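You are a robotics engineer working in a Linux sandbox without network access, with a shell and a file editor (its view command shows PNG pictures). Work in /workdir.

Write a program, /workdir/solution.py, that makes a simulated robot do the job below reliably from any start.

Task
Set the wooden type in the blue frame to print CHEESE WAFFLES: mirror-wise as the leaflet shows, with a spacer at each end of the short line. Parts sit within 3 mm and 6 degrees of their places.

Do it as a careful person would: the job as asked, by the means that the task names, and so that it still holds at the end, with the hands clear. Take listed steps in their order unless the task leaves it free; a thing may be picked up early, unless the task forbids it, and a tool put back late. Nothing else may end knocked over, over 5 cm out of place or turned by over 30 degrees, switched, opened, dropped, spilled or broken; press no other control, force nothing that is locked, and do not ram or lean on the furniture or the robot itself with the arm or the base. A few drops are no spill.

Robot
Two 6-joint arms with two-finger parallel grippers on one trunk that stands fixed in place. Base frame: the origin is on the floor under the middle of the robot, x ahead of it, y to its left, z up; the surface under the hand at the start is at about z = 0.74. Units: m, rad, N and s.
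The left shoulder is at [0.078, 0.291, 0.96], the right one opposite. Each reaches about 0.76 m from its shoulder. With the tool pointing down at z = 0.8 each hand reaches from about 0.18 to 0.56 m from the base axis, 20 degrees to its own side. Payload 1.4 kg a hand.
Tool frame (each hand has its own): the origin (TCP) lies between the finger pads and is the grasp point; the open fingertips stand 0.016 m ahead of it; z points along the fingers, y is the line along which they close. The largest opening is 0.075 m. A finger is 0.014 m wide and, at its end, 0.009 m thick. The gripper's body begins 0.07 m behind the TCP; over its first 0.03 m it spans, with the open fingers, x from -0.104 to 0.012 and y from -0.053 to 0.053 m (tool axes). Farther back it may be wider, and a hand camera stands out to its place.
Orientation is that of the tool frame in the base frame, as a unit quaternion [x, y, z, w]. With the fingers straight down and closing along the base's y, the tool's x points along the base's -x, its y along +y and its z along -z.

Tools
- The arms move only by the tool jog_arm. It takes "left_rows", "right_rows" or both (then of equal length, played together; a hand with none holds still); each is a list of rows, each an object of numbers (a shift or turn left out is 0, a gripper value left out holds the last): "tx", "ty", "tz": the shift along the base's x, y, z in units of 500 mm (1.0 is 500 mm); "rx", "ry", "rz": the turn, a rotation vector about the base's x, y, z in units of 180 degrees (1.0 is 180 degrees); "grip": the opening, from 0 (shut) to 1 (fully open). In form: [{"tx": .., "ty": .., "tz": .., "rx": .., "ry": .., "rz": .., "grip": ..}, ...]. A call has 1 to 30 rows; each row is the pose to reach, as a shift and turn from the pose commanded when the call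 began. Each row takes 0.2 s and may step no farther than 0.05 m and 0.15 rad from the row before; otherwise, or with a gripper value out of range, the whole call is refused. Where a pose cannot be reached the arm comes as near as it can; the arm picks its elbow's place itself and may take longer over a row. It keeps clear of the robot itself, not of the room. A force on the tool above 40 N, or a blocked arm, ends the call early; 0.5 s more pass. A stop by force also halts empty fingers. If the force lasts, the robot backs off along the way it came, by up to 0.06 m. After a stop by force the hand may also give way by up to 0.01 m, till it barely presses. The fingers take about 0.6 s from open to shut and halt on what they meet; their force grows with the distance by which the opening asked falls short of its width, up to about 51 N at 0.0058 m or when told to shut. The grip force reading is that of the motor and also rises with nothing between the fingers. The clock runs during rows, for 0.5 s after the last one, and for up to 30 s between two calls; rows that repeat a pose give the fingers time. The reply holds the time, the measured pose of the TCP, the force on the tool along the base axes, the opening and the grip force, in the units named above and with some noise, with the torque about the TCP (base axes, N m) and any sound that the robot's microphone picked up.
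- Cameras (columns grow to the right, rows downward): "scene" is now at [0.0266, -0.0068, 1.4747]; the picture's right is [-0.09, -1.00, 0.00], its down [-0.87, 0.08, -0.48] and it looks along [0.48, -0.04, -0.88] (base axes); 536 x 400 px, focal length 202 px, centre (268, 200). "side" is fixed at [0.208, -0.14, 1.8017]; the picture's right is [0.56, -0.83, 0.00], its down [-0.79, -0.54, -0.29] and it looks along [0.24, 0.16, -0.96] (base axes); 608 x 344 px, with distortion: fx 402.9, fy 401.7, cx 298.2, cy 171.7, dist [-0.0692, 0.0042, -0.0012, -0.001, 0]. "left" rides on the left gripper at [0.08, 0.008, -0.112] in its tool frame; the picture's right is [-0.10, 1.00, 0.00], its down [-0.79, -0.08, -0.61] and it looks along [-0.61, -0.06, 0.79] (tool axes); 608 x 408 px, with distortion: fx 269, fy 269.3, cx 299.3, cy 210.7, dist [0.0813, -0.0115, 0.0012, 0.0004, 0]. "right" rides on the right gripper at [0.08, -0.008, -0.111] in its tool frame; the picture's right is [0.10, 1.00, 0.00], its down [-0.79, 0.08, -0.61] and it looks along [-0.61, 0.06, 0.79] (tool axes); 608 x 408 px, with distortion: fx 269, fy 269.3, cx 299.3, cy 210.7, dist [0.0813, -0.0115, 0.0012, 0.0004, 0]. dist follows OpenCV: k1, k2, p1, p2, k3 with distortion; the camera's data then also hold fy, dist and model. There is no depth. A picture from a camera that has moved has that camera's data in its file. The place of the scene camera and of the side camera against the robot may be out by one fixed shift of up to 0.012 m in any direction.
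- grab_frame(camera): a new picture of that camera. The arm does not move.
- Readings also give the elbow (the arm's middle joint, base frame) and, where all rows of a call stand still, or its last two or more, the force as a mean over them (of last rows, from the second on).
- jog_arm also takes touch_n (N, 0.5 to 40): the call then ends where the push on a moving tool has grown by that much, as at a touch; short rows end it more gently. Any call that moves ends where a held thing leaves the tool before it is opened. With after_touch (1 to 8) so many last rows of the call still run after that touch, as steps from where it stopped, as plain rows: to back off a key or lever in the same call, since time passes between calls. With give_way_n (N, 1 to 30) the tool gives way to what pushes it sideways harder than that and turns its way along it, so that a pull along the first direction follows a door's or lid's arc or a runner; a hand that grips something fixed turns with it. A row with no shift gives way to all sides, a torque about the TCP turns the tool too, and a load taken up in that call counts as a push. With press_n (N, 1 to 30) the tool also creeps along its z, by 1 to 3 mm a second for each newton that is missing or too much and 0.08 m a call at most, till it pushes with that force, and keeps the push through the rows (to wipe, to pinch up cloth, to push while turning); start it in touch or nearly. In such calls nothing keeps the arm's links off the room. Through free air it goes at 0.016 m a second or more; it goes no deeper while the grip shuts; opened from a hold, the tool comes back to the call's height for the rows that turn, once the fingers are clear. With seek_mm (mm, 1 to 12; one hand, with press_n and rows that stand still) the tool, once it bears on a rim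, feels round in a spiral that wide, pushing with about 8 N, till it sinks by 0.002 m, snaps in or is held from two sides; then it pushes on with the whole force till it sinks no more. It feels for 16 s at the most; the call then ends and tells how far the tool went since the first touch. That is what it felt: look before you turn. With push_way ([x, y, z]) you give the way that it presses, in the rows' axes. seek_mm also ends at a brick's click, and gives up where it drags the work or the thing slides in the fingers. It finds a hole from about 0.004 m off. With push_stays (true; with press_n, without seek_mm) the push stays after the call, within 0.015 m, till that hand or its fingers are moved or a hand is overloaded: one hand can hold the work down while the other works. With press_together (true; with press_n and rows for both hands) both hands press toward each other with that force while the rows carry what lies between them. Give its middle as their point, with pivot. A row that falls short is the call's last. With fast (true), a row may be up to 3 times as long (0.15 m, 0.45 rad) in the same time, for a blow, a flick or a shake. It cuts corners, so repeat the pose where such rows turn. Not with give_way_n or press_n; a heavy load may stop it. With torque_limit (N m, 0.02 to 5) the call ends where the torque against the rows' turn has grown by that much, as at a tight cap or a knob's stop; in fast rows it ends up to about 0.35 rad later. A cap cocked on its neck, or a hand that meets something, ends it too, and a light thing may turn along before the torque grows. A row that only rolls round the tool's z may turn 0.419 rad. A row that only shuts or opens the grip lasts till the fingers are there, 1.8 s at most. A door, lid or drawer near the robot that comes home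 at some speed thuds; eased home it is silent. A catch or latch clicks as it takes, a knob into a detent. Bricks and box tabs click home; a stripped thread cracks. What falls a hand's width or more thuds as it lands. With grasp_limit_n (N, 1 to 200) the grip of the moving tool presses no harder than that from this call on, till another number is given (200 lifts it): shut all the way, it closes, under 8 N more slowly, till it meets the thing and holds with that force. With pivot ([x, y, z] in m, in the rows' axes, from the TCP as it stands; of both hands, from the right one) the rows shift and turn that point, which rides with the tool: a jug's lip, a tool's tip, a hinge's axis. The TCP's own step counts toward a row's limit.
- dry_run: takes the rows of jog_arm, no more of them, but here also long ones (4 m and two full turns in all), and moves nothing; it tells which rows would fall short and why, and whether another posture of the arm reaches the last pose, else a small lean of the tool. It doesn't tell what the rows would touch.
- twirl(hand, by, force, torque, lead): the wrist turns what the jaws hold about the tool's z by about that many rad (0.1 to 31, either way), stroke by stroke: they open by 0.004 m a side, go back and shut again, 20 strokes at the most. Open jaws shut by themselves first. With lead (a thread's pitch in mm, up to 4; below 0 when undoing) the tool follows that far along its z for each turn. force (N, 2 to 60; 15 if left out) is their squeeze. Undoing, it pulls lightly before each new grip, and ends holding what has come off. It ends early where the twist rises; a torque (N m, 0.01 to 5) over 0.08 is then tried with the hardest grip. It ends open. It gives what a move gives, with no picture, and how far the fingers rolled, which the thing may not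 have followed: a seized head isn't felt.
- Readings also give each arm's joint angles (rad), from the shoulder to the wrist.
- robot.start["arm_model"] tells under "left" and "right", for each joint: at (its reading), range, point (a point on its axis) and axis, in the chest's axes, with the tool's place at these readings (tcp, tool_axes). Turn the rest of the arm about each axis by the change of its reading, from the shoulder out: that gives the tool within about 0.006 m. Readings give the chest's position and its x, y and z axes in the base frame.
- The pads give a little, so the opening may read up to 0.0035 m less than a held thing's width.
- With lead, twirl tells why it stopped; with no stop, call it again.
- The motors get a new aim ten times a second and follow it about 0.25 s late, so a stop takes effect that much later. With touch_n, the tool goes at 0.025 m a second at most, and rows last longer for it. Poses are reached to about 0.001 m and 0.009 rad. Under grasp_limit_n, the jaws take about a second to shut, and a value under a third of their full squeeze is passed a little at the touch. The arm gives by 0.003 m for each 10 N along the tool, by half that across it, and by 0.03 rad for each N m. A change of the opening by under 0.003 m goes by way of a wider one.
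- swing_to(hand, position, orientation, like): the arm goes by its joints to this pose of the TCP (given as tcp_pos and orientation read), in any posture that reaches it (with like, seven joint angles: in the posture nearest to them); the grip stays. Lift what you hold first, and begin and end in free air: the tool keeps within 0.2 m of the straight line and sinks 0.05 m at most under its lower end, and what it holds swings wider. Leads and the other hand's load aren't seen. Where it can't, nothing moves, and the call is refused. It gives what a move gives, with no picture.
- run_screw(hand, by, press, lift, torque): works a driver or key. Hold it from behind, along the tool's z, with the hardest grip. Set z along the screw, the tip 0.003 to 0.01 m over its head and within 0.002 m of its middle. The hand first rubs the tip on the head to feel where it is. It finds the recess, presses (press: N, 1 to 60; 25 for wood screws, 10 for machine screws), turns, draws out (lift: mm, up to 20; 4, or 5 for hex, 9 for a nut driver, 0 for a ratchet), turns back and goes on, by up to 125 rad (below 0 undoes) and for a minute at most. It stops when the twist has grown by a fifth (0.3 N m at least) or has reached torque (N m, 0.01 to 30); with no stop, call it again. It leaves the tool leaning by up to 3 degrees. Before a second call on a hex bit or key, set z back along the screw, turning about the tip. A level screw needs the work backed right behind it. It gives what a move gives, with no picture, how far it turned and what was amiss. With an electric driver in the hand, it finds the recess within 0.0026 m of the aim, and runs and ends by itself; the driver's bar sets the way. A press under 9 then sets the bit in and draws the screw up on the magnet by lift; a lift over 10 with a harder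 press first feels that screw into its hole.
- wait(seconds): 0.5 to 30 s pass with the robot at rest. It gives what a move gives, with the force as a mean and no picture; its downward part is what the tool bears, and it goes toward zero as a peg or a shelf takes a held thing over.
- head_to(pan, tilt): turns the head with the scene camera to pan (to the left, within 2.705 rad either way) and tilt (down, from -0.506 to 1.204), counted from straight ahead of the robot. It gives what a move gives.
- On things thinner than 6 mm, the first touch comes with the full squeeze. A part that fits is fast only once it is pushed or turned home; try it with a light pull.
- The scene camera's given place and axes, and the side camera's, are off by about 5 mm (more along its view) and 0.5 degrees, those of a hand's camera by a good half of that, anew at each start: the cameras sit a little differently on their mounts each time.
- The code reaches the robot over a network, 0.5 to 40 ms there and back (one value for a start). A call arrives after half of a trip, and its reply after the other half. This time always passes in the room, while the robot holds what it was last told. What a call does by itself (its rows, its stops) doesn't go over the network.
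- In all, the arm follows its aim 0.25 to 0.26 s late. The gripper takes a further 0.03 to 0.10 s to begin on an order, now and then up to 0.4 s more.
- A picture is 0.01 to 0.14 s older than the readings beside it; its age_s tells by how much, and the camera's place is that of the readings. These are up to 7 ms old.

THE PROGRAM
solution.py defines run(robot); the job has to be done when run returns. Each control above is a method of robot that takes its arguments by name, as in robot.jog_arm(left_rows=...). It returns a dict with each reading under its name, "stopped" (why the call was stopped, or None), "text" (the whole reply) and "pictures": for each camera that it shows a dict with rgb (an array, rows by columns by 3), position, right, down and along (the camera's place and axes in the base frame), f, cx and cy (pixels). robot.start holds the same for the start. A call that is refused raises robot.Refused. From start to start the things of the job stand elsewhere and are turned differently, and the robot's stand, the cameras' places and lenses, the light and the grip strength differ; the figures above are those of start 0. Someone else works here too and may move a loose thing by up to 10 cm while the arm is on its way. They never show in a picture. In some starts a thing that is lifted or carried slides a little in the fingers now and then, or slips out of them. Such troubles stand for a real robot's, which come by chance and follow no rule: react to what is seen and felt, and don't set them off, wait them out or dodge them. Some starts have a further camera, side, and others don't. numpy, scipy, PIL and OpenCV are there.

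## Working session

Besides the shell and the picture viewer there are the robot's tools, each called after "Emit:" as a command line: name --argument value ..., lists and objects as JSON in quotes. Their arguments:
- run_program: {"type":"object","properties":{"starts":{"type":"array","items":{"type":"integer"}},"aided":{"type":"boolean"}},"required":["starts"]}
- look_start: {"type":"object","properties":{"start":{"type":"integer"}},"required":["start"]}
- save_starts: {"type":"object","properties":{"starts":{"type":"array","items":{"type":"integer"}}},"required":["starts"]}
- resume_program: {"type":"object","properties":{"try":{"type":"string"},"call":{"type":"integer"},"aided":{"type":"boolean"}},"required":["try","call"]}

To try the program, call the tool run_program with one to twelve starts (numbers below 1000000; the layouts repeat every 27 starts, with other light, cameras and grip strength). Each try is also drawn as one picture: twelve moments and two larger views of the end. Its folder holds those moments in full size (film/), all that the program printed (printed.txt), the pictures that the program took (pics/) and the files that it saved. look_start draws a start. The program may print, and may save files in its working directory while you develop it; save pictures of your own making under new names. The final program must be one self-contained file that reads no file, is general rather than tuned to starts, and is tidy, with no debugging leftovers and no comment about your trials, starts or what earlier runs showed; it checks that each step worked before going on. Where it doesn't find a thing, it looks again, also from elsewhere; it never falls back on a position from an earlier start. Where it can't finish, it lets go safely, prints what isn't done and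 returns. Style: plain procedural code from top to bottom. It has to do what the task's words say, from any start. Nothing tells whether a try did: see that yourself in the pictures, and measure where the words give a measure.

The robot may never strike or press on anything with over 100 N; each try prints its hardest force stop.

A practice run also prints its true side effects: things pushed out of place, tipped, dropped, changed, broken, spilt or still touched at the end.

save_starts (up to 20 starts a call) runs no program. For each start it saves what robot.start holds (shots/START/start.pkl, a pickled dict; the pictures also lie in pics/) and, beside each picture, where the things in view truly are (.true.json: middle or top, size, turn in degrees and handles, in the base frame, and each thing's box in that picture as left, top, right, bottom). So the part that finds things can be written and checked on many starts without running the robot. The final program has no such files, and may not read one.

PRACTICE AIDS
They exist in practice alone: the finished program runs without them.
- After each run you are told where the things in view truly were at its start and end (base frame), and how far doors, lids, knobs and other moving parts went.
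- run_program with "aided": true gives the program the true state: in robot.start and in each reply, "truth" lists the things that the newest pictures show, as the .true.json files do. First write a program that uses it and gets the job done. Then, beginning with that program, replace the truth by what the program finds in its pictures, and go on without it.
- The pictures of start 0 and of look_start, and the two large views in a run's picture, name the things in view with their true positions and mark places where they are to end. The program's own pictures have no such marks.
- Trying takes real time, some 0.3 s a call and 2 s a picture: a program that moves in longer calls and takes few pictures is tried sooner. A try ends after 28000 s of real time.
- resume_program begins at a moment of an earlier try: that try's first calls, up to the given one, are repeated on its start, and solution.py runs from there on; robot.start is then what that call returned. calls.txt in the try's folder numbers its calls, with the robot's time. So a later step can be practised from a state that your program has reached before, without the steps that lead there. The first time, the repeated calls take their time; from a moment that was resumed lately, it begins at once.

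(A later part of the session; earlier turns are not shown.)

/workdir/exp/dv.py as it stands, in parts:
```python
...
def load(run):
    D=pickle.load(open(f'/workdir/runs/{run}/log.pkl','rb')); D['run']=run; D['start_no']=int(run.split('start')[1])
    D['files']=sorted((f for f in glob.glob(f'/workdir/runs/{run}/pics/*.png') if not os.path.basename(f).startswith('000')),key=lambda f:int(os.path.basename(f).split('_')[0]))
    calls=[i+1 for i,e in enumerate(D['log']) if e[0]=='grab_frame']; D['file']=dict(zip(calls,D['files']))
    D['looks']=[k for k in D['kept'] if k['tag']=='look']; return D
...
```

```bash
cd /workdir; cat src/80_handle.py src/90_run.py
```

```text
# ---------------------------------------------------------------- picking up and putting down

def through(arm, poses, pace):
    """Link angles along straight lines from the first of these poses through the others."""
    return [q for a, b in zip(poses, poses[1:]) for q in straight(arm, a, b, pace)]


def settle(robot, arm, pose, tolerance, tries):
    """Moves on till the joints' readings put the tool at a pose."""
    for _ in range(tries):
        miss = step(pose, tool_pose(arm))
        note("   settle", (miss * 1e3).round(1))
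        if np.abs(miss[:3]).max() < tolerance:
            break
        if not go_straight(robot, arm, pose):
            return False
    return True


def rise(robot, arm, height):
    return go_straight(robot, arm, shift(0, 0, height) @ tool_pose(arm))


def holding(arm):
    return arm["gap"] > 0.006 and arm["squeeze"] > 12


def forget(job, part):
    job["parts"] = [other for other in job["parts"] if other is not part]


def find_again(robot, job, pose):
    search(robot, job, pose[:2, 3], (0.12, 0.12), 2)


def widest_opening(job, grip, pose, own):
    """As much more opening than a grip needs as the things around the part leave room for."""
    for more in (0.010, 0.005):
        opening = min(grip["opening"] + more, FULL_GAP)
        if crowding(job, (pose @ grip["tool"])[None], opening, own)[0] == 0:
            return opening
    return grip["opening"]


def lookout(job, arm, grip, pose):
    """Where to look at a part from: just over it. A hand that lies flat is rolled so that its camera comes up."""
    hover = pose @ grip["hover"]
    if not grip["flat"]:
        return hover
    poses = np.array([hover @ shift(-OFFSET, 0, 0) @ turn(2, roll) @ shift(OFFSET, 0, 0)
                      for roll in (0, -0.8, 0.8, -1.25, 1.25)])
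    costs = strain(job, arm, poses) + crowding(dict(job, parts=[]), poses, FULL_GAP, None) + (3, 1, 1, 0, 0)
    return poses[costs.argmin()]


def stays_put(robot, job, arm, pose):
    """Looks at a spacer again from one side: a gleam that only looks like one does not keep its place."""
    right = (tool_pose(arm) @ arm["mount"])[:3, 0] * (0.03, 0.03, 0)
    asides = np.array([shift(*way * right + (0, 0, 0.005)) @ tool_pose(arm) for way in (1, -1)])
    costs = strain(job, arm, asides)
    if costs.min() == np.inf or not go_straight(robot, arm, asides[costs.argmin()]):
        return costs.min() == np.inf
    again = pinpoint(look(robot, job, arm), "_", pose)
    return again is not None and apart(again, pose) < 0.005


def close_look(robot, job, plan):
    """Hovers over the planned part and measures its pose; None if it stands otherwise than planned."""
    arm, grip, part, pose = plan["arm"], plan["grip"], plan["part"], plan["pose"]
    if not go(robot, job, arm, lookout(job, arm, grip, pose), widest_opening(job, grip, pose, part)):
        return None
    pic = look(robot, job, arm)
    forget(job, part)
    others = notice(job, pic, pose[:2, 3])
    seen = pinpoint(pic, part["kind"], pose)
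    keep("fit", pic=pic, kind=part["kind"], guess=pose, fit=None if seen is None else dict(pose=seen), arm=arm, job=job, stage="hover")
    if seen is None or part["kind"] == "_" and not stays_put(robot, job, arm, levelled(seen, pose[2, 3])):
        note("not seen", part["kind"], pose[:3, 3])
        if not any(other["kind"] == part["kind"] and apart(other["pose"], pose) < 0.11 and other["doubt"] < 1
                   for other in others):
            find_again(robot, job, pose)
        return None
    job["parts"] = [other for other in job["parts"] if apart(other["pose"], seen) > 0.016]
    part.update(pose=levelled(seen, pose[2, 3]), score=1.3)
    job["parts"].append(part)
    if apart(seen, pose) > 0.015 or seen[:3, 0] @ pose[:3, 0] < np.cos(0.25):
        return None
    return seen if np.isfinite(grip_cost(job, arm, grip, part["pose"][None], part)[0]) else None


def reach_round(robot, arm, tool, opening, leeway):
    """Lines the open fingers up just over a part and lowers them; False if they stop too high."""
    over = shift(0, 0, 0.017) @ tool
    return (go_straight(robot, arm, over, opening, pace=0.012) and settle(robot, arm, over, 0.003, 2)
            and go_straight(robot, arm, tool, pace=0.008) and step(tool, tool_pose(arm))[2] > -0.007
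            and settle(robot, arm, tool, 0.002, 5) and step(tool, tool_pose(arm))[2] > -leeway)


def close_on(robot, arm, grip, pose, opening):
    """Shuts the fingers on a part. Where something beside it stops them, they come down less wide, and
    then a little to either side."""
    tool, narrow = pose @ grip["tool"], grip["opening"] - 0.006
    for aside, gap in ((0, opening), (0, narrow), (0.0025, narrow), (-0.0025, narrow)):
        if reach_round(robot, arm, tool @ shift(0, aside, 0), gap, grip["leeway"]):
            break
        note("  blocked", (step(tool, tool_pose(arm)) * 1e3).round(1))
        if step(tool, tool_pose(arm))[2] < -0.03 or not rise(robot, arm, 0.01):
            return False
    else:
        return False
    if relax(robot, arm) and jog(robot, arm, STILL, 0, grasp_limit_n=SQUEEZE) and jog(robot, arm, STILL * 2):
        return True
    jog(robot, arm, STILL, max(grip["opening"], arm["gap"] + 0.006))
    regain(robot, arm)
    return False


def pick(robot, job, plan):
    """Takes up the planned part and returns its pose in the tool's axes, or None."""
    arm, grip, part = plan["arm"], plan["grip"], plan["part"]
    pose = close_look(robot, job, plan)
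    if pose is None or grip["flat"] and not go_straight(robot, arm, pose @ grip["hover"]):
        return None
    shut = close_on(robot, arm, grip, pose, widest_opening(job, grip, pose, part))
    note("  gripped", arm["gap"] * 1e3, (step(pose @ grip["tool"], tool_pose(arm)) * 1e3).round(1))
    square = -0.0026 < arm["gap"] - grip["width"] < 0
    aslant = 0 <= arm["gap"] - grip["width"] < grip["opening"] - grip["width"] - SPARE_GAP + 0.002
    if not (shut and holding(arm) and (square or aslant and not plan["direct"])):
        note("BADGRIP")
        if shut and not holding(arm):
            # The fingers may have passed over its top, so it is looked for lower down next time.
            part.update(pose=shift(0, 0, -0.005) @ part["pose"], doubt=part["doubt"] + 0.3)
        if shut:
            set_gap(robot, arm, max(arm["gap"] + SPARE_GAP, grip["opening"]))
        if go_straight(robot, arm, pose @ grip["hover"]):
            regain(robot, arm)
        return None
    held = inv(tool_pose(arm)) @ pose
    forget(job, part)
    go_straight(robot, arm, shift(0, 0, CARRY - pose[2, 3]) @ tool_pose(arm) @ shift(0, 0, -0.015 * grip["flat"]))
    return squared(held, grip["axis"]) if square else held


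def put_down(robot, job, arm, place, held, origin):
    """Stands the held part on a free spot, turned so that it can be taken to its place from there."""
    grip = carrying(held, arm["gap"])
    for _ in range(4):
        pose = best_stopover(job, arm, grip, None, origin, *stopovers(job, place, None))[1]
        tool = pose @ grip["tool"]
        if go(robot, job, arm, shift(0, 0, CARRY - pose[2, 3]) @ tool) and holding(arm):
            notice(job, hide(look(robot, job, arm), place["kind"], tool_pose(arm) @ held), pose[:2, 3])
            if all(apart(part["pose"], pose) > 0.04 or part["doubt"] > 1 for part in job["parts"]):
                break
        else:
            job["failed"].append((arm["side"], tool))
        if not holding(arm):
            return False
    go_straight(robot, arm, shift(0, 0, -0.002) @ tool, touching=True, pace=0.01)
    note("  put", (step(tool, tool_pose(arm)) * 1e3).round(1), pose[:3, 3])
    job["parts"].append(dict(kind=place["kind"], pose=levelled(tool_pose(arm) @ held, pose[2, 3]), score=1, doubt=0))
    relax(robot, arm)
    set_gap(robot, arm, grip["opening"])
    rise(robot, arm, 0.05)
    return True


# ---------------------------------------------------------------- setting

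def locate_frame(job, pic, guess, spread=0.004):
    """The frame's pose in a picture, with the type that is already set masked out."""
    for place in job["places"]:
        if place["filled"]:
            pic = hide(pic, place["kind"], guess @ place["pose"])
    fit = fit_frame(pic, guess, np.multiply(spread, (1, 1, 0.5, 2.5, 2.5, 5)), (16, 10, 6, 4, 3), 45)
    return fit and pic["pose"] @ fit["pose"]


def view_frame(robot, job, arm):
    """Looks at the whole frame from above; returns the picture and the frame's pose in it, or None."""
    aims = job["frame"][:3, 3] + plane((-0.08, -0.04, 0), arm["side"] * np.array((0, 0.04, 0.08)), 0).reshape(-1, 3)
    poses, seen = vantages(robot, job, arm, aims, apply(job["frame"], OUTER_EDGES[::8, :3]), 0.035)
    eyes = apply(inv(job["frame"]), (poses @ arm["mount"])[:, :3, 3])
    merit = seen.mean(1) - np.linalg.norm((eyes - (0, 0, 0.2)) * (0.7, 1.5, 1), axis=1)
    for pose in poses[np.argsort(-merit - 0.05 * job["dice"].random(len(poses)))[:3]]:
        if go(robot, job, arm, pose, None if holding(arm) else FULL_GAP):
            pic = look(robot, job, arm)
            frame = locate_frame(job, pic, job["frame"])
            if frame is None:
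                frame = locate_frame(job, pic, match_frame(pic, job["frame"], 0.12, 0.8)[1], 0.008)
            if frame is not None:
                job["frame"] = levelled(frame, RIM)
                return pic, frame
    return None


def letter_match(pic, pose, kind):
    """How well a block's letter shows near the place that its pose gives, and how far off it is."""
    span = np.arange(-27, 28) / 1000
    view = sample(pic["rgb"][..., 0].copy(), project(pic, apply(pose, plane(span, span, SHAPES[kind]["height"]))))
    pairs = (view, INK_FILTERS[list(GLYPHS).index(kind), 0]), (view, FACE[0]), (view**2, FACE[0])
    ink, mean, square = (cv2.matchTemplate(image, np.float32(weights.reshape(37, 37)), cv2.TM_CCORR)
                         for image, weights in pairs)
    scores = ink / np.sqrt(np.maximum(square - mean**2, 0) + 60)
    scores = cv2.resize(scores, None, fx=5, fy=5, interpolation=cv2.INTER_LANCZOS4)
    row, column = np.unravel_index(scores.argmax(), scores.shape)
    return scores.max(), (column - 47) * 0.0002, (row - 47) * 0.0002


def standing_off(pic, frame, place):
    """How far across its slot the top of a place's part stands from the middle; None if a picture does
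    not show the right part at that place."""
    kind, pose = place["kind"], frame @ place["pose"]
    if kind == "_":
        fit = fit_part(pic, kind, pose, (0.002, 0.003, 0.0007, 0.1, 0.005, 0.02), (2, 1.2, 0.6, 0, 0, 0))
        x, y, _ = apply(inv(pose) @ fit["pose"], (0, 0, SPACER[2])) if fit else (1, 1, 1)
        score = metal_share(pic, apply(pose, SPACER_FACE + (x, 0, 0))[None])[0] - 0.1
    else:
        score, x, y = letter_match(pic, pose, kind)
    note("  in place", kind, round(score, 2), round(x * 1e3, 1), round(y * 1e3, 1))
    return y if score > 0.75 and -0.0085 < x < 0.0035 and abs(y) < 0.003 else None


def enter(robot, arm, place, frame, held, wall, inset):
    """Dips one edge of the held part into the slot, slides it to the wall, rights the part, lowers it and
    packs it up to its neighbour, pressing lightly on what guides it. If it does not go in, it is lifted clear."""
    aims = [tool_pose(arm)]

    def aim(x, y, z, lean, along=0.0, to_wall=0.0, down=0.0):
        force = frame[:3, :3] @ (along, wall * to_wall, -down)
        return pushing(arm, leaning(frame, place, wall, x, y, z, lean) @ inv(held), force)

    def press(*further):
        """Moves on through further aims, and returns where the part's lowest edge has got to."""
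        aims[:] = aims[-1:] + list(further)
        if not (follow(robot, arm, through(arm, aims, 0.004), touching=True) and holding(arm)):
            return np.full(3, np.nan)
        x, y, z = apply(inv(frame @ place["pose"]) @ tool_pose(arm) @ held, (0, wall * BLOCK[1] / 2, 0))
        note("   edge", round(x * 1e3, 1), round((wall * y - SLOT_HALF[1]) * 1e3, 1), round((z - SLOT_DEPTH) * 1e3, 1))
        return np.array((x, wall * y - SLOT_HALF[1], z - SLOT_DEPTH))

    x, guide = (0.001, 0.7) if place["last"] else (-0.005, 0)
    edge = press(aim(-ASIDE, -inset, 0.004, LEAN), aim(x, -inset, 0.004, LEAN), aim(x, -inset, 0.004, LEAN, 2 * guide))
    if edge[2] < 0.02:
        edge = press(aim(x, -inset, -0.009, LEAN, guide), aim(x, -inset, -0.009, LEAN, guide, 0, 1.5))
    dipped = edge[2]
    if dipped < 0.002:
        edge = press(aim(x, 0, dipped - 0.001, LEAN, guide, 1.8, 1.3))
        if edge[1] < 0.004:
            edge = press(aim(x, 0.001, dipped - 0.002, 0, guide, 1.6, 1.3))
        if edge[1] < 0.005:
            edge = press(aim(x, 0, -0.012, 0, guide, 0.3, 2.5))
        _, y, floor = edge
        if y < 0.005 and floor < min(dipped + 0.0015, -0.003):
            edge = press(aim(x, y, floor, 0, guide, 0, 0.8), aim(0.001, y, floor, 0, 2, 0, 0.8))
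            if edge[2] < 0.01:
                edge = press(aim(edge[0], y, floor, 0, 0.5, 0, 2))
            if edge[2] < floor + 0.002:
                return True
    if edge[2] < 0.03:
        aims[:], x, y = [tool_pose(arm)], edge[0] - 0.002, min(edge[1], 0)
        press(aim(x, y, edge[2] + 0.004, 0), aim(x, y, 0.02, 0))
    return False


def insert(robot, job, arm, place, held):
    """Takes the held part to its place, sets it in, lets go of it and draws back; False if it is not in."""
    for inset in (0.004, 0.0055, 0.003):
        cost, wall = entry_cost(job, arm, place, inv(held))
        over, near, down = (leaning(job["frame"], place, wall, x, -inset, z, LEAN) @ inv(held)
                            for x, z in ((-ASIDE, CARRY - RIM), (-ASIDE, 0.02), (0, -0.004)))
        job["failed"].append((arm["side"], down))
        if not (np.isfinite(cost) and holding(arm) and go(robot, job, arm, over) and go_straight(robot, arm, near)):
            continue
        pic, part = look(robot, job, arm), tool_pose(arm) @ held
        fit = fit_part(pic, place["kind"], part, (0.002, 0.0005, 0.002, 0.02, 0.06, 0.04))  # dev
        note("  held", fit and round(fit["explained"], 2), fit and (untwist(inv(part) @ fit["pose"]) * 1e3).round(1))
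        frame = locate_frame(job, hide(pic, place["kind"], part), job["frame"])
        note("  frame", None if frame is None else (untwist(inv(job["frame"]) @ frame) * 1e3).round(1))
        keep("fit", pic=pic, kind=place["kind"], guess=part, fit=fit, arm=arm, job=job, frame=job["frame"] if frame is None else frame, stage="held", place=place)
        if frame is None:
            before = job["frame"]
            if not (rise(robot, arm, 0.03) and view_frame(robot, job, arm) and apart(before, job["frame"]) < 0.005
                    and go(robot, job, arm, over) and go_straight(robot, arm, near)):
                continue
            frame = before
        job["frame"] = levelled(frame, RIM)
        entered = enter(robot, arm, place, frame, held, wall, inset)
        keep("in", entered=entered, wall=wall, kind=place["kind"], place=place)
        if entered and relax(robot, arm):
            set_gap(robot, arm, BLOCK[1] + SPARE_GAP)
            tool = tool_pose(arm)
            follow(robot, arm, through(arm, [tool, shift(0, 0, 0.02) @ tool, over], 0.012))
            return True
        note("  NOT IN")
    return False


def seated(robot, job, arm, place):
    """Whether the part just set shows in its place from close by."""
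    pic = look(robot, job, arm)
    frame = locate_frame(job, hide(pic, place["kind"], job["frame"] @ place["pose"]), job["frame"])
    keep("fit", pic=pic, kind=place["kind"], guess=job["frame"] @ place["pose"], fit=None, arm=arm, job=job, frame=job["frame"] if frame is None else frame, stage="seated", place=place)
    return frame is not None and standing_off(pic, frame, place) is not None


def tamp(robot, job, arm, place, off):
    """Presses with the shut fingers on the raised side of a part that is wedged at a slant in its slot."""
    to_end = 0.003 * np.sign(place["pose"][0, 3]) * (place["kind"] == "_")
    top = job["frame"] @ place["pose"] @ shift(to_end, -0.004 * np.sign(off), SHAPES[place["kind"]]["height"])
    stances = list(itertools.product(np.arange(8) * np.pi / 4, (0, -0.15, -0.3, -0.45, 0.15, 0.3)))
    tools = np.array([top @ pointing_down(*stance) @ shift(0, 0, -TIP) for stance in stances])
    costs = np.maximum(strain(job, arm, tools), strain(job, arm, shift(0, 0, 0.035) @ tools)) + np.abs(stances)[:, 1]
    tool = tools[costs.argmin()]
    high, over = shift(0, 0, 0.035) @ tool, shift(0, 0, 0.01) @ tool
    if (costs.min() < np.inf and go(robot, job, arm, high, 0) and go_straight(robot, arm, over)
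            and settle(robot, arm, over, 0.002, 3)):
        aims = [over, shift(0, 0, -0.003) @ tool, pushing(arm, tool, (0, 0, -4.5))]
        follow(robot, arm, through(arm, aims, 0.004), touching=True)
        note("  tamped", place["kind"], (step(tool, tool_pose(arm)) * 1e3).round(1))
        relax(robot, arm)
        go_straight(robot, arm, high)


def proof(robot, job):
    """Looks the set type over, presses down what stands at a slant, and returns the places that are not right."""
    arm = next(arm for arm in job["arms"] if arm["side"] * job["frame"][1, 3] >= 0)
    places = [place for place in job["places"] if place["filled"]]
    faulty, seen = np.ones(len(places), bool), False
    for last in (False, False, False, True):
        view = view_frame(robot, job, arm) if faulty.any() else None
        if view is None:
            continue
        offs = np.array([standing_off(*view, place) for place in places], float)
        offs -= np.median(offs[np.isfinite(offs)]) if np.isfinite(offs).sum() > 4 else 0
        note("PROOF", (offs * 1e3).round(1))
        faulty, seen = faulty & ~(np.abs(offs) < (0.0015 if last else 0.001)), True
        for index in np.flatnonzero(faulty & np.isfinite(offs) & (not last)):
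            tamp(robot, job, arm, places[index], offs[index])
    return [places[index] for index in np.flatnonzero(faulty & seen)]


def take_out(robot, job, place):
    """Grips whatever stands askew at a place, and stands it on the table again."""
    place["filled"] = False
    _, arm, grip = min(setting_grips(job, place), key=lambda way: way[0])
    pose, opening = job["frame"] @ place["pose"] @ shift(-0.003, 0, 0.001), grip["opening"] + 0.011
    note("TAKE OUT", place["name"])
    shut = go(robot, job, arm, pose @ grip["hover"], opening) and close_on(robot, arm, grip, pose, opening)
    held = inv(tool_pose(arm)) @ pose
    rise(robot, arm, 0.045)
    if not (shut and holding(arm) and put_down(robot, job, arm, place, held, pose)):
        find_again(robot, job, tool_pose(arm))


def clear(robot, job, faulty):
    """Empties each line from its end back to the last part that sits right."""
    for place in job["places"][::-1]:
        if place["filled"] and any(other["line"] == place["line"] and other["index"] <= place["index"]
                                   for other in faulty):
            take_out(robot, job, place)
            faulty = proof(robot, job)


def fill(robot, job, place):
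    """Fetches a fitting part and sets it in a place, trying other ways where one fails. True if it shows there."""
    for _ in range(7):
        plan = choose(job, place)
        if plan is None:
            survey(robot, job, 0.1)
            plan = choose(job, place)
        if plan is None:
            break
        arm = plan["arm"]
        note("PLAN", place["kind"], arm["name"], plan["direct"], plan["cost"], np.degrees(np.arcsin(plan["grip"]["tool"][2, :2])).round(), plan["grip"]["cost"], plan["pose"][:2, 3])
        held = pick(robot, job, plan)
        if held is None:
            job["failed"].append((arm["side"], plan["pose"] @ plan["grip"]["tool"]))
        elif plan["direct"] and insert(robot, job, arm, place, held):
            place["filled"] = True
            return seated(robot, job, arm, place)
        elif not (holding(arm) and put_down(robot, job, arm, place, held, plan["part"]["pose"])):
            note("DROPPED")
            find_again(robot, job, tool_pose(arm))
        if held is not None and plan["direct"]:
            break
    return False


def set_lines(robot, job):
    """Fills the places in their order. After any trouble, and at the end, the type is looked over and what
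    does not sit right is set anew; a line that keeps giving trouble waits for the other one. Returns the
    places that are not right."""
    faulty, troubles = [], {text: 0 for text, _ in LINES}
    for _ in range(14):
        clear(robot, job, faulty)
        for place in sorted(job["places"], key=lambda place: troubles[place["line"]] // 3):
            if not place["filled"]:
                if not fill(robot, job, place):
                    note("TROUBLE")
                    troubles[place["line"]] += 1
                    break
                job["failed"] = []
        faulty = proof(robot, job)
        unset = [place for place in job["places"] if not place["filled"]]
        if not faulty + unset:
            break
    return faulty + unset


# ---------------------------------------------------------------- the job

def run(robot):
    arms = [make_arm(robot, "left", 1), make_arm(robot, "right", -1)]
    job = dict(arms=arms, parts=[], places=make_places(), failed=[], dice=np.random.default_rng(0))
    for arm, other in zip(arms, arms[::-1]):
        swing(robot, arm, PARKED)
        arm.update(parked=True, other=other)
    if not any(see_room(robot, job, pan) for pan in (0, 0.3, -0.3)):
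        print("Nothing is set: the frame and the leaflet were not found.")
        return
    if not any(calibrate(robot, job) for _ in range(2)):
        print("Nothing is set: the hands' cameras could not make out the frame.")
        return
    survey(robot, job)
    faulty = set_lines(robot, job)
    for arm in arms:
        park(robot, job, arm)
    if faulty:
        print("Not set, or not seen to sit right:", ", ".join(place["name"] for place in faulty))
    else:
        print("Both lines are set.")
```

```bash
cd /workdir; cat exp/x24.py; cat exp/z29.py; sed -n 1,200p src/70_survey.py
```

```text
def run(robot):
    arms = [make_arm(robot, "left", 1), make_arm(robot, "right", -1)]
    job = dict(arms=arms, parts=[], places=make_places(), failed=[], dice=np.random.default_rng(0))
    for arm, other in zip(arms, arms[::-1]):
        swing(robot, arm, PARKED)
        arm.update(parked=True, other=other)
    see_room(robot, job, 0)
    job["frame"] = shift(5, 5, RIM)
    arm = arms[1]
    go(robot, job, arm, shift(0.33, -0.12, 0.86) @ pointing_down(0.3), 0.045)
    rng = np.random.default_rng(int(abs(robot.start["left_tcp_pos"][0]) * 1e4)); n = 0
    while n < 1200:
        T = shift(rng.uniform(0.2, 0.26), rng.uniform(-0.3, 0.22), rng.uniform(0.762, 0.84)) @ pointing_down(rng.uniform(-np.pi, np.pi), rng.uniform(-0.93, 0.3), rng.uniform(-0.33, 0.33))
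        if joint_room(arm, inverse(-1, T)) < 0.05 or not -0.02 < clearance(job, arm, T[None])[0] < 0.04: continue
        row = dict(zip(("tx", "ty", "tz", "rx", "ry", "rz"), (step(T, arm["command"]) / (0.5, 0.5, 0.5, np.pi, np.pi, np.pi)).tolist()))
        r = robot.dry_run(right_rows=[row]); n += 1
        keep("dry", T=T, text=r["text"])
    for arm in arms: park(robot, job, arm)
from dv import *
import re
from scipy.optimize import minimize
K=pickle.load(open('dry.pkl','rb')); K=[k for k in K if 'another posture' not in k[1]]
T=[k[0] for k in K]; bad=['body' in k[1] for k in K]; real=[0]*len(K)
if not os.path.exists('realposes.pkl'):
    R=[]
    for d in sorted(glob.glob('../runs/019_*')+glob.glob('../runs/020_*')):
        D=load(os.path.basename(d)); skip=False
        for m in moves(D):
            r=D['log'][m['call']-1][2]; txt=' '.join(str(v) for a,v in r.items() if 'out of reach' in a)
            P=forward(m['side'],m['cmd'][-1])
            if m['side']>0: P=np.diag([1,-1,1,1.])@P@np.diag([1,-1,1,1.])
            if txt:
                if 'body' in txt and P[2,3]<.86: R.append((P,True))
            elif P[0,3]<.3 and P[2,3]<.86 and np.abs(m['cmd'][-1]-m['q1']).max()<.1: R.append((P,False))
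    pickle.dump(R,open('realposes.pkl','wb'))
R=pickle.load(open('realposes.pkl','rb')); T=np.array(T+[r[0] for r in R]); bad=np.array(bad+[r[1] for r in R]); real=np.array(real+[1]*len(R))>0
print(len(R),bad[real].sum())
B=HAND_BALLS; at=B[:,:3]@np.swapaxes(T[:,:3,:3],-1,-2)+T[:,None,:3,3]; x,y,z=np.moveaxis(at,-1,0)
G=np.array([0]*3+[1]*9+[2]*3+[3])
def margins(p):
    return np.minimum(np.maximum.reduce([x-p[0],np.abs(y)-p[1],z-p[2]]),np.maximum(np.hypot(x-p[5],y)-p[6],z-p[7]))-B[:,3]-np.r_[0,p[3:5],0][G]
def margins2(p):
    return np.maximum.reduce([x-np.interp(np.abs(y),(p[5],p[6]),(p[7],p[0])),np.abs(y)-p[1],z-p[2]])-B[:,3]-np.r_[0,p[3:5],0][G]
def show(name,g):
    m=(g-B[:,3]).min(1); mid=np.abs(T[:,1,3])<.2
    print(name)
    for S,nm in ((mid,'mid'),(~mid,'side')): print('  ',nm,[(t,int((bad&S&(m>t/1e3)).sum()),int((~bad&S&(m>t/1e3)).sum())) for t in (-12,-6,0,6,12)])
    print('   real bad',np.sort(m[real&bad]*1e3).round(),'\n   real ok',np.percentile(m[real&~bad]*1e3,(0,1,2,4,8)).round())
show('old',np.maximum.reduce([x-.18,np.abs(y)-.42,np.abs(z-.9)-.03]))
for mid,side,lo in ((.18,.155,.87),(.18,.155,.83),(.18,.155,.7),(.17,.155,.7)):
    show((mid,side,lo),np.maximum.reduce([x-np.interp(np.abs(y),(.15,.25),(mid,side)),np.abs(y)-.42,z-.91,lo-z])-.012*(G==2))

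# ---------------------------------------------------------------- finding the parts

def on_table(job, points):
    """Whether points lie where loose parts can be: on the table, outside the leaflet."""
    behind, along, _ = np.moveaxis(apply(inv(job["leaflet"]), points), -1, 0)
    x, y = points[..., 0] - job["frame"][0, 3], points[..., 1]
    return (((behind < -0.008) | (np.abs(along) > LEAFLET_HALF + 0.3 * behind))
            & (x > -0.19) & (x < 0.36) & (y > job["wall"] + 0.02) & (y < job["left"] + 0.02))


def covering_views(robot, job, arm, cells, times):
    """A few tool poses from which the camera sees each of the cells so many times, nearly from above."""
    aims = job["dice"].permutation(cells)[:30]
    poses, seen = vantages(robot, job, arm, aims, cells, 0.025)
    eyes = (poses @ arm["mount"])[:, :3, 3]
    need, chosen = np.full(len(cells), float(times)), []
    while len(poses) and len(chosen) < 10:
        gains = seen @ need**2
        best = gains.argmax()
        if gains[best] <= 0.015 * len(cells) * times:
            break
        chosen.append(poses[best])
        need = np.maximum(need - seen[best], 0)
        seen[np.linalg.norm(eyes - eyes[best], axis=1) < 0.05] = False
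    return sorted(chosen, key=lambda pose: inverse(arm["side"], pose)[5])


def merge(parts, new):
    """Enters a sighting in a list of parts, in place of a poorer sighting of the same thing."""
    same = [part for part in parts
            if apart(part["pose"], new["pose"]) < (0.032 if part["kind"] == new["kind"] else 0.019)]
    if all(part["score"] + (part["kind"] != "_") < new["score"] + (new["kind"] != "_") for part in same):
        parts[:] = [part for part in parts if not any(part is other for other in same)] + [new]


def search(robot, job, centre, half, times):
    """Maps the parts within a rectangle anew, with the cameras of both hands."""
    def inside(points):
        return (np.abs(points[..., :2] - centre) < half).all(-1)

    cells = plane(job["frame"][0, 3] + np.arange(-0.16, 0.36, 0.02), np.arange(-0.8, 0.7, 0.02), RIM).reshape(-1, 3)
    cells, found = cells[on_table(job, cells) & inside(cells)], []
    for arm in sorted(job["arms"], key=lambda arm: arm["parked"]):
        own = cells[cells[:, 1] * arm["side"] >= 0]
        for pose in covering_views(robot, job, arm, own, times) if len(own) else ():
            if go(robot, job, arm, pose, FULL_GAP):
                for part in read_parts(job, look(robot, job, arm), centre, np.add(half, 0.04)):
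                    merge(found, part)
    for part in job["parts"]:
        if not inside(part["pose"][:3, 3]):
            merge(found, dict(part, score=0.5))
    job["parts"] = found
    note("map", " ".join(f"{p['kind']}{p['score']:.2f}" for p in found if p["score"] != 0.5))
    keep("map", job=job)


def survey(robot, job, beyond=0.0):
    search(robot, job, job["frame"][:2, 3] + (0.07, 0), np.add((0.22, 0.48), beyond), 2)


def notice(job, pic, centre):
    """Brings the map up to date around a place, and returns the parts that were seen there."""
    seen = read_parts(job, pic, centre, (0.1, 0.1))
    for part in seen:
        merge(job["parts"], dict(part, score=part["score"] + 0.3))
    return seen
```

```bash
cd /workdir; cat exp/ed.py; cat exp/dv.py; cat exp/t_plan.py; cat exp/evs.sh
```

```text
import glob
def sub(a,b,n=1):
    fs=[f for f in glob.glob('/workdir/src/*.py') if a in open(f).read()]
    assert len(fs)==1,(len(fs),a); s=open(fs[0]).read(); assert n==0 or s.count(a)==1,(s.count(a),a); open(fs[0],'w').write(s.replace(a,b))
def redefine(name,text):
    import re
    for f in glob.glob('/workdir/src/*.py'):
        s=open(f).read(); m=re.search(r'^def '+name+r'\(.*?\n(?=\n\n|\Z)',s,re.S|re.M)
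        if m:
            rest=s[m.end():]
            open(f,'w').write(s[:m.start()]+(text.strip('\n')+'\n'+rest if text else rest.lstrip('\n'))); return
    raise KeyError(name)
import pickle,glob,sys,os,json,time
import numpy as np
np.set_printoptions(precision=2,suppress=True,linewidth=220,legacy='1.25')
def note(*a): pass
def keep(*a,**k): pass
exec(''.join(open(f).read() for f in sorted(glob.glob('/workdir/src/[0-9]*.py'))))
TRUTH=pickle.load(open('/workdir/exp/truth.pkl','rb'))
def load(run):
    D=pickle.load(open(f'/workdir/runs/{run}/log.pkl','rb')); D['run']=run; D['start_no']=int(run.split('start')[1])
    D['files']=sorted((f for f in glob.glob(f'/workdir/runs/{run}/pics/*.png') if not os.path.basename(f).startswith('000')),key=lambda f:int(os.path.basename(f).split('_')[0]))
    calls=[i+1 for i,e in enumerate(D['log']) if e[0]=='grab_frame']; D['file']=dict(zip(calls,D['files']))
    D['looks']=[k for k in D['kept'] if k['tag']=='look']; return D
def rawpic(D,call):
    p=list(D['log'][call-1][2]['pictures'].values())[0]; return dict(p,rgb=cv2.imread(D['file'][call])[...,::-1].copy())
def getpic(D,k):
    arm=k['arm']; pic=hand_picture(arm,rawpic(D,k['call']),arm['gap']); x,y=k['job']['frame'][:2,3]
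    balance(pic, x + np.arange(-0.12, 0.24, 0.005), y + np.arange(-0.48, 0.48, 0.005)); return pic
def truth(D):
    return [('_' if 'spacer' in t['name'] else t['name'][7].upper(),level(*t['centre'][:2],.745 if t['centre'][2]>.7535 else .74,np.radians(t['yaw']))) for t in TRUTH[D['start_no']%27] if 'frame' not in t['name']]
def u8(a): return np.clip(a,0,255).astype(np.uint8)
def sheet(tiles,n,name='a',scale=1):
    tiles=[u8(t) for t in tiles]; tiles+=[0*tiles[0]]*(-len(tiles)%n)
    im=np.vstack([np.hstack(tiles[i:i+n]) for i in range(0,len(tiles),n)])
    cv2.imwrite(f'/workdir/view/{name}.png',cv2.resize(im,None,fx=scale,fy=scale,interpolation=cv2.INTER_AREA if scale<1 else cv2.INTER_CUBIC)[...,::-1])
def outline(im,pic,kind,pose,col,z=1,org=(0,0)):
    c=(project(pic,apply(pose,SHAPES[kind]['corners']))-org+.5)*z-.5
    for f in FACES: cv2.polylines(im,[np.round(c[list(f)]*16).astype(np.int32)],True,col,1,cv2.LINE_AA,4)
def fit_tile(D,k,half=70,z=3,draw=True):
    pic=getpic(D,k); P=k['fit']['pose'] if k['fit'] else k['guess']; u=project(pic,apply(P,[0,0,.01])); org=np.round(u).astype(int)-half
    im=cv2.resize(u8(cv2.getRectSubPix(pic['rgb'],(2*half,2*half),tuple(org+half-.5))),None,fx=z,fy=z,interpolation=cv2.INTER_CUBIC)
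    if draw: outline(im,pic,k['kind'],P,(0,255,0),z,org)
    cv2.putText(im,str(k['call']),(4,14),0,.5,(255,255,0)); return im
def fits(D): return [k for k in D['kept'] if k['tag']=='fit']
def moves(D):
    """per jog: side, commanded joint rows, motors before/after, call number"""
    cmd={}; mot={n:motor_angles(D['start'],n,s) for n,s in (('left',1),('right',-1))}; out=[]
    for i,(name,k,r) in enumerate(D['log']):
        if isinstance(r,str) or name=='grab_frame': continue
        if name=='swing_to':
            P=shift(*k['position']); P[:3,:3]=Rotation.from_quat(k['orientation']).as_matrix(); cmd[k['hand']]=P
        if name=='jog_arm':
            n='left' if 'left_rows' in k else 'right'; s=1 if n=='left' else -1
            if cmd.get(n) is not None:
                Ps=[cmd[n]]
                for row in k[n+'_rows']:
                    P=twist([0,0,0]+[row[a]*np.pi for a in ('rx','ry','rz')])@cmd[n]; P[:3,3]=cmd[n][:3,3]+[row[a]*.5 for a in ('tx','ty','tz')]; Ps.append(P)
                cmd[n]=None if r['stopped'] else Ps[-1]
                if not r['stopped']: out.append(dict(call=i+1,side=s,cmd=inverse(s,np.array(Ps)),q0=mot[n],q1=motor_angles(r,n,s),force=np.array(r[n+'_force']),gap=r[n+'_finger_gap']))
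        for n,s in (('left',1),('right',-1)):
            if n+'_joint angles' in r: mot[n]=motor_angles(r,n,s)
    return out
I=lambda a,s=1e3:' '.join(f'{x*s:4.1f}' for x in a)
def true_frame(D,like):
    f=[t for t in TRUTH[D['start_no']%27] if 'frame' in t['name']][0]; F=level(*f['centre'][:2],RIM,np.radians(f['yaw']))
    return F if F[:3,0]@like[:3,0]>0 else F@turn(2,np.pi)
def true_rel(D,k):
    """true offset of the part (nearest to the estimate) from its place, and tilt"""
    T=[t for t in D['log'][k['call']-1][2].get('truth',[]) if 'frame' not in t['name']]
    if not T: return np.zeros(3)*np.nan,0
    F=true_frame(D,k['frame']); h=np.array((0,0,.0117 if k['kind']!='_' else .01))
    e=apply(inv(k['frame'])@k['guess'],h); T=[t for t in T if ('spacer' in t['name'])==(k['kind']=='_')] or T
    t=min(T,key=lambda t:np.linalg.norm(apply(inv(F),t['centre'])-e))
    return apply(inv(F@k['place']['pose']),t['centre'])-h,t['tilt']
from dv import *
class R:
    def head_to(s,**k): pass
    def grab_frame(s,camera): return dict(pictures=dict(scene=s.p))
def mkjob(s):
    r=R(); D=pickle.load(open(f'../runs/007_start{s}/log.pkl','rb')); r.p=D['scene']; r.start=START
    job=dict(arms=[make_arm(r,'left',1),make_arm(r,'right',-1)],parts=[],failed=[]); see_room(r,job,0)
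    e=true_frame(dict(start_no=s),job['frame'])@inv(job['frame'])
    job.update(frame=e@job['frame'],leaflet=e@job['leaflet'],trays=[(e@p,h) for p,h in job['trays']])
    job['parts']=[dict(kind=k,pose=P,score=.95,doubt=0) for k,P in truth(dict(start_no=s))]
    return job
START=load('008_start5')['start']
if __name__=='__main__':
  for s in map(int,sys.argv[1:]):
    job=mkjob(s); out=[]; t0=time.time()
    for place in make_places():
        txt=place['kind']+':'
        for n in range(3):
            p=choose(job,place)
            if p is None: txt+='NONE'; break
            g=p['grip']; T=g['tool']; sk=np.degrees(np.arctan2(T[0,1],T[1,1])); sk=(sk+45)%90-45; ro=np.degrees(np.arcsin(T[2,1]))
            txt+=f"{p['arm']['name'][0]}{np.degrees(np.arcsin(T[2,0])):.0f}"+(f"s{sk:.0f}" if abs(sk)>1 else '')+(f"r{ro:.0f}" if abs(ro)>1 else '')+(f"({p['cost']:.1f})" if p['cost']>1.5 else '')
            if g['flat']:
                V=lookout(job,p['arm'],g,p['pose'])@p['arm']['mount']; pic=hand_picture(p['arm'],START['pictures']['left'],.06); pic['pose']=V
                u=project(pic,apply(p['pose'],SHAPES['E']['corners'])); d=V[:3,3]-apply(p['pose'],(0,0,.022))
                txt+=f"[{u.mean(0).round()} free{sample(pic['free'],u[None]).mean():.1f} el{np.degrees(np.arcsin(d[2]/np.linalg.norm(d))):.0f}]"
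            if p['direct']: job['parts']=[q for q in job['parts'] if q is not p['part']]; break
            p['part']['pose']=best_stopover(job,p['arm'],carrying(squared(inv(T),g['axis']),g['width']),p['part'],p['pose'],*stopovers(job,place,p['part']))[1]; txt+='>'
        out.append(txt)
    print(s,round(time.time()-t0),' '.join(out))
#!/bin/bash
for r in /workdir/runs/$1_*; do echo "$(basename $r): $(grep -E 'BADGRIP|NOT IN|TROUBLE|DROPPED|TAKE OUT|tamped|not seen|blocked|STOPPED|REFUSED|SHORT|frame None' $r/notes.txt | sed -E 's/^\[([0-9]+) [0-9]+s\] +/\1:/; s/\[.*//; s/\(row.*//' | tr '\n' ';' | cut -c1-420)"; done
```

```bash
cd /workdir/exp; cat > z34.py <<'E'
from dv import *
import re,collections
K=[]
for r in ('025_start18','025_start45'):
    D=pickle.load(open(f'../runs/{r}/log.pkl','rb'))
    K+=[(k['T'],k['text']) for k in D['kept'] if k['tag']=='dry']
pickle.dump(K,open('dry2.pkl','wb'))
c=collections.Counter(re.sub(r'[-\d.]+','#',t)[:260] for _,t in K)
for t,n in c.most_common(12): print(n,repr(t))
print([t for _,t in K if 'body' in t][:3])
E
python3 z34.py; grep -h SHORT ../runs/0{19,20,23}_*/notes.txt | cut -c1-250; grep -c . ../runs/023_start261/notes.txt
```

```text
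2269 'every row is in reach'
127 "right hand would fall short: row # (row #: the arm would meet the robot's body; short by # m and # rad; no clear posture reaches the last pose from here; it does with the tool turned by [#, #, #] rad about the base axes)"
3 "right hand would fall short: row # (row #: the arm would meet the robot's body; short by # m and # rad; no clear posture reaches the last pose from here)"
1 "right hand would fall short: row # (row #: the arm would meet the robot's body; short by # m and # rad; another posture of the arm reaches the last pose)"
["right hand would fall short: row 1 (row 1: the arm would meet the robot's body; short by 0.003 m and 0.035 rad; no clear posture reaches the last pose from here; it does with the tool turned by [-0.07, 0.244, 0.052] rad about the base axes)", "right hand would fall short: row 1 (row 1: the arm would meet the robot's body; short by 0.021 m and 0.349 rad; no clear posture reaches the last pose from here; it does with the tool turned by [-0.14, 0.209, 0.017] rad about the base axes)", "right hand would fall short: row 1 (row 1: the arm would meet the robot's body; short by 0.016 m and 0.122 rad; no clear posture reaches the last pose from here; it does with the tool turned by [-0.017, 0.262, 0.017] rad about the base axes)"]
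[286 531s] SHORT row 1 (row 1: the arm would meet the robot's body; short by 0.009 m and 0.017 rad)
[301 550s] SHORT row 1 (row 1: the arm would meet the robot's body; short by 0.013 m and 0.017 rad)
[440 809s] SHORT row 11 (row 11: the arm would meet the robot's body; short by 0.006 m and 0.017 rad)
[251 494s] SHORT row 2 (row 2: the arm can't take that pose from this posture; short by 0.008 m and 0.0 rad)
[331 585s] SHORT row 10 (row 10: the arm would meet the robot's body; short by 0.003 m and 0.07 rad)
[341 608s] SHORT row 13 (row 13: the arm would meet the robot's body; short by 0.009 m and 0.017 rad)
[346 615s] SHORT row 1 (row 1: the arm would meet the robot's body; short by 0.004 m and 0.0 rad)
[351 622s] SHORT row 1 (row 1: the arm would meet the robot's body; short by 0.003 m and 0.0 rad)
[356 630s] SHORT row 2 (row 2: the arm would meet the robot's body; short by 0.016 m and 0.035 rad)
[361 638s] SHORT row 4 (row 4: the arm would meet the robot's body; short by 0.007 m and 0.035 rad)
[370 659s] SHORT row 14 (row 14: the arm would meet the robot's body; short by 0.01 m and 0.017 rad)
[376 673s] SHORT row 15 (row 15: the arm would meet the robot's body; short by 0.003 m and 0.017 rad)
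[382 687s] SHORT row 14 (row 14: the arm would meet the robot's body; short by 0.007 m and 0.017 rad)
[387 696s] SHORT row 4 (row 4: the arm would meet the robot's body; short by 0.008 m and 0.122 rad)
[533 1005s] SHORT row 10 (row 10: the arm would meet the robot's body; short by 0.009 m and 0.035 rad)
[538 1013s] SHORT row 3 (row 3: the arm would meet the robot's body; short by 0.022 m and 0.105 rad)
[594 1137s] SHORT row 15 (row 15: the arm would meet the robot's body; short by 0.023 m and 0.035 rad)
[987 1936s] SHORT row 10 (row 10: the arm would meet the robot's body; short by 0.013 m and 0.017 rad)
[1087 2150s] SHORT row 13 (row 13: the arm would meet the robot's body; short by 0.007 m and 0.035 rad)
[1143 2270s] SHORT row 12 (row 12: the arm would meet the robot's body; short by 0.011 m and 0.035 rad)
[1148 2279s] SHORT row 3 (row 3: the arm would meet the robot's body; short by 0.015 m and 0.035 rad)
[1154 2293s] SHORT row 12 (row 12: the arm would meet the robot's body; short by 0.02 m and 0.07 rad)
[1160 2308s] SHORT row 12 (row 12: the arm would meet the robot's body; short by 0.018 m and 0.052 rad)
[1168 2326s] SHORT row 11 (row 11: the arm would meet the robot's body; short by 0.003 m and 0.052 rad)
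[1174 2340s] SHORT row 12 (row 12: the arm would meet the robot's body; short by 0.02 m and 0.052 rad)
[1191 2372s] SHORT row 11 (row 11: the arm would meet the robot's body; short by 0.011 m and 0.052 rad)
[1199 2388s] SHORT row 10 (row 10: the arm would meet the robot's body; short by 0.009 m and 0.035 rad)
[1205 2403s] SHORT row 14 (row 14: the arm would meet the robot's body; short by 0.007 m and 0.017 rad)
[280 488s] SHORT row 11 (row 11: the arm would meet the robot's body; short by 0.01 m and 0.035 rad)
[291 511s] SHORT row 10 (row 10: the arm would meet the robot's body; short by 0.012 m and 0.052 rad)
[296 517s] SHORT row 1 (row 1: the arm would meet the robot's body; short by 0.009 m and 0.035 rad)
[301 524s] SHORT row 1 (row 1: the arm would meet the robot's body; short by 0.012 m and 0.035 rad)
[306 531s] SHORT row 1 (row 1: the arm would meet the robot's body; short by 0.009 m and 0.017 rad)
[449 822s] SHORT row 11 (row 11: the arm would meet the robot's body; short by 0.005 m and 0.017 rad)
[556 1027s] SHORT row 5 (row 5: the arm would meet the robot's body; short by 0.005 m and 0.0 rad)
359
```

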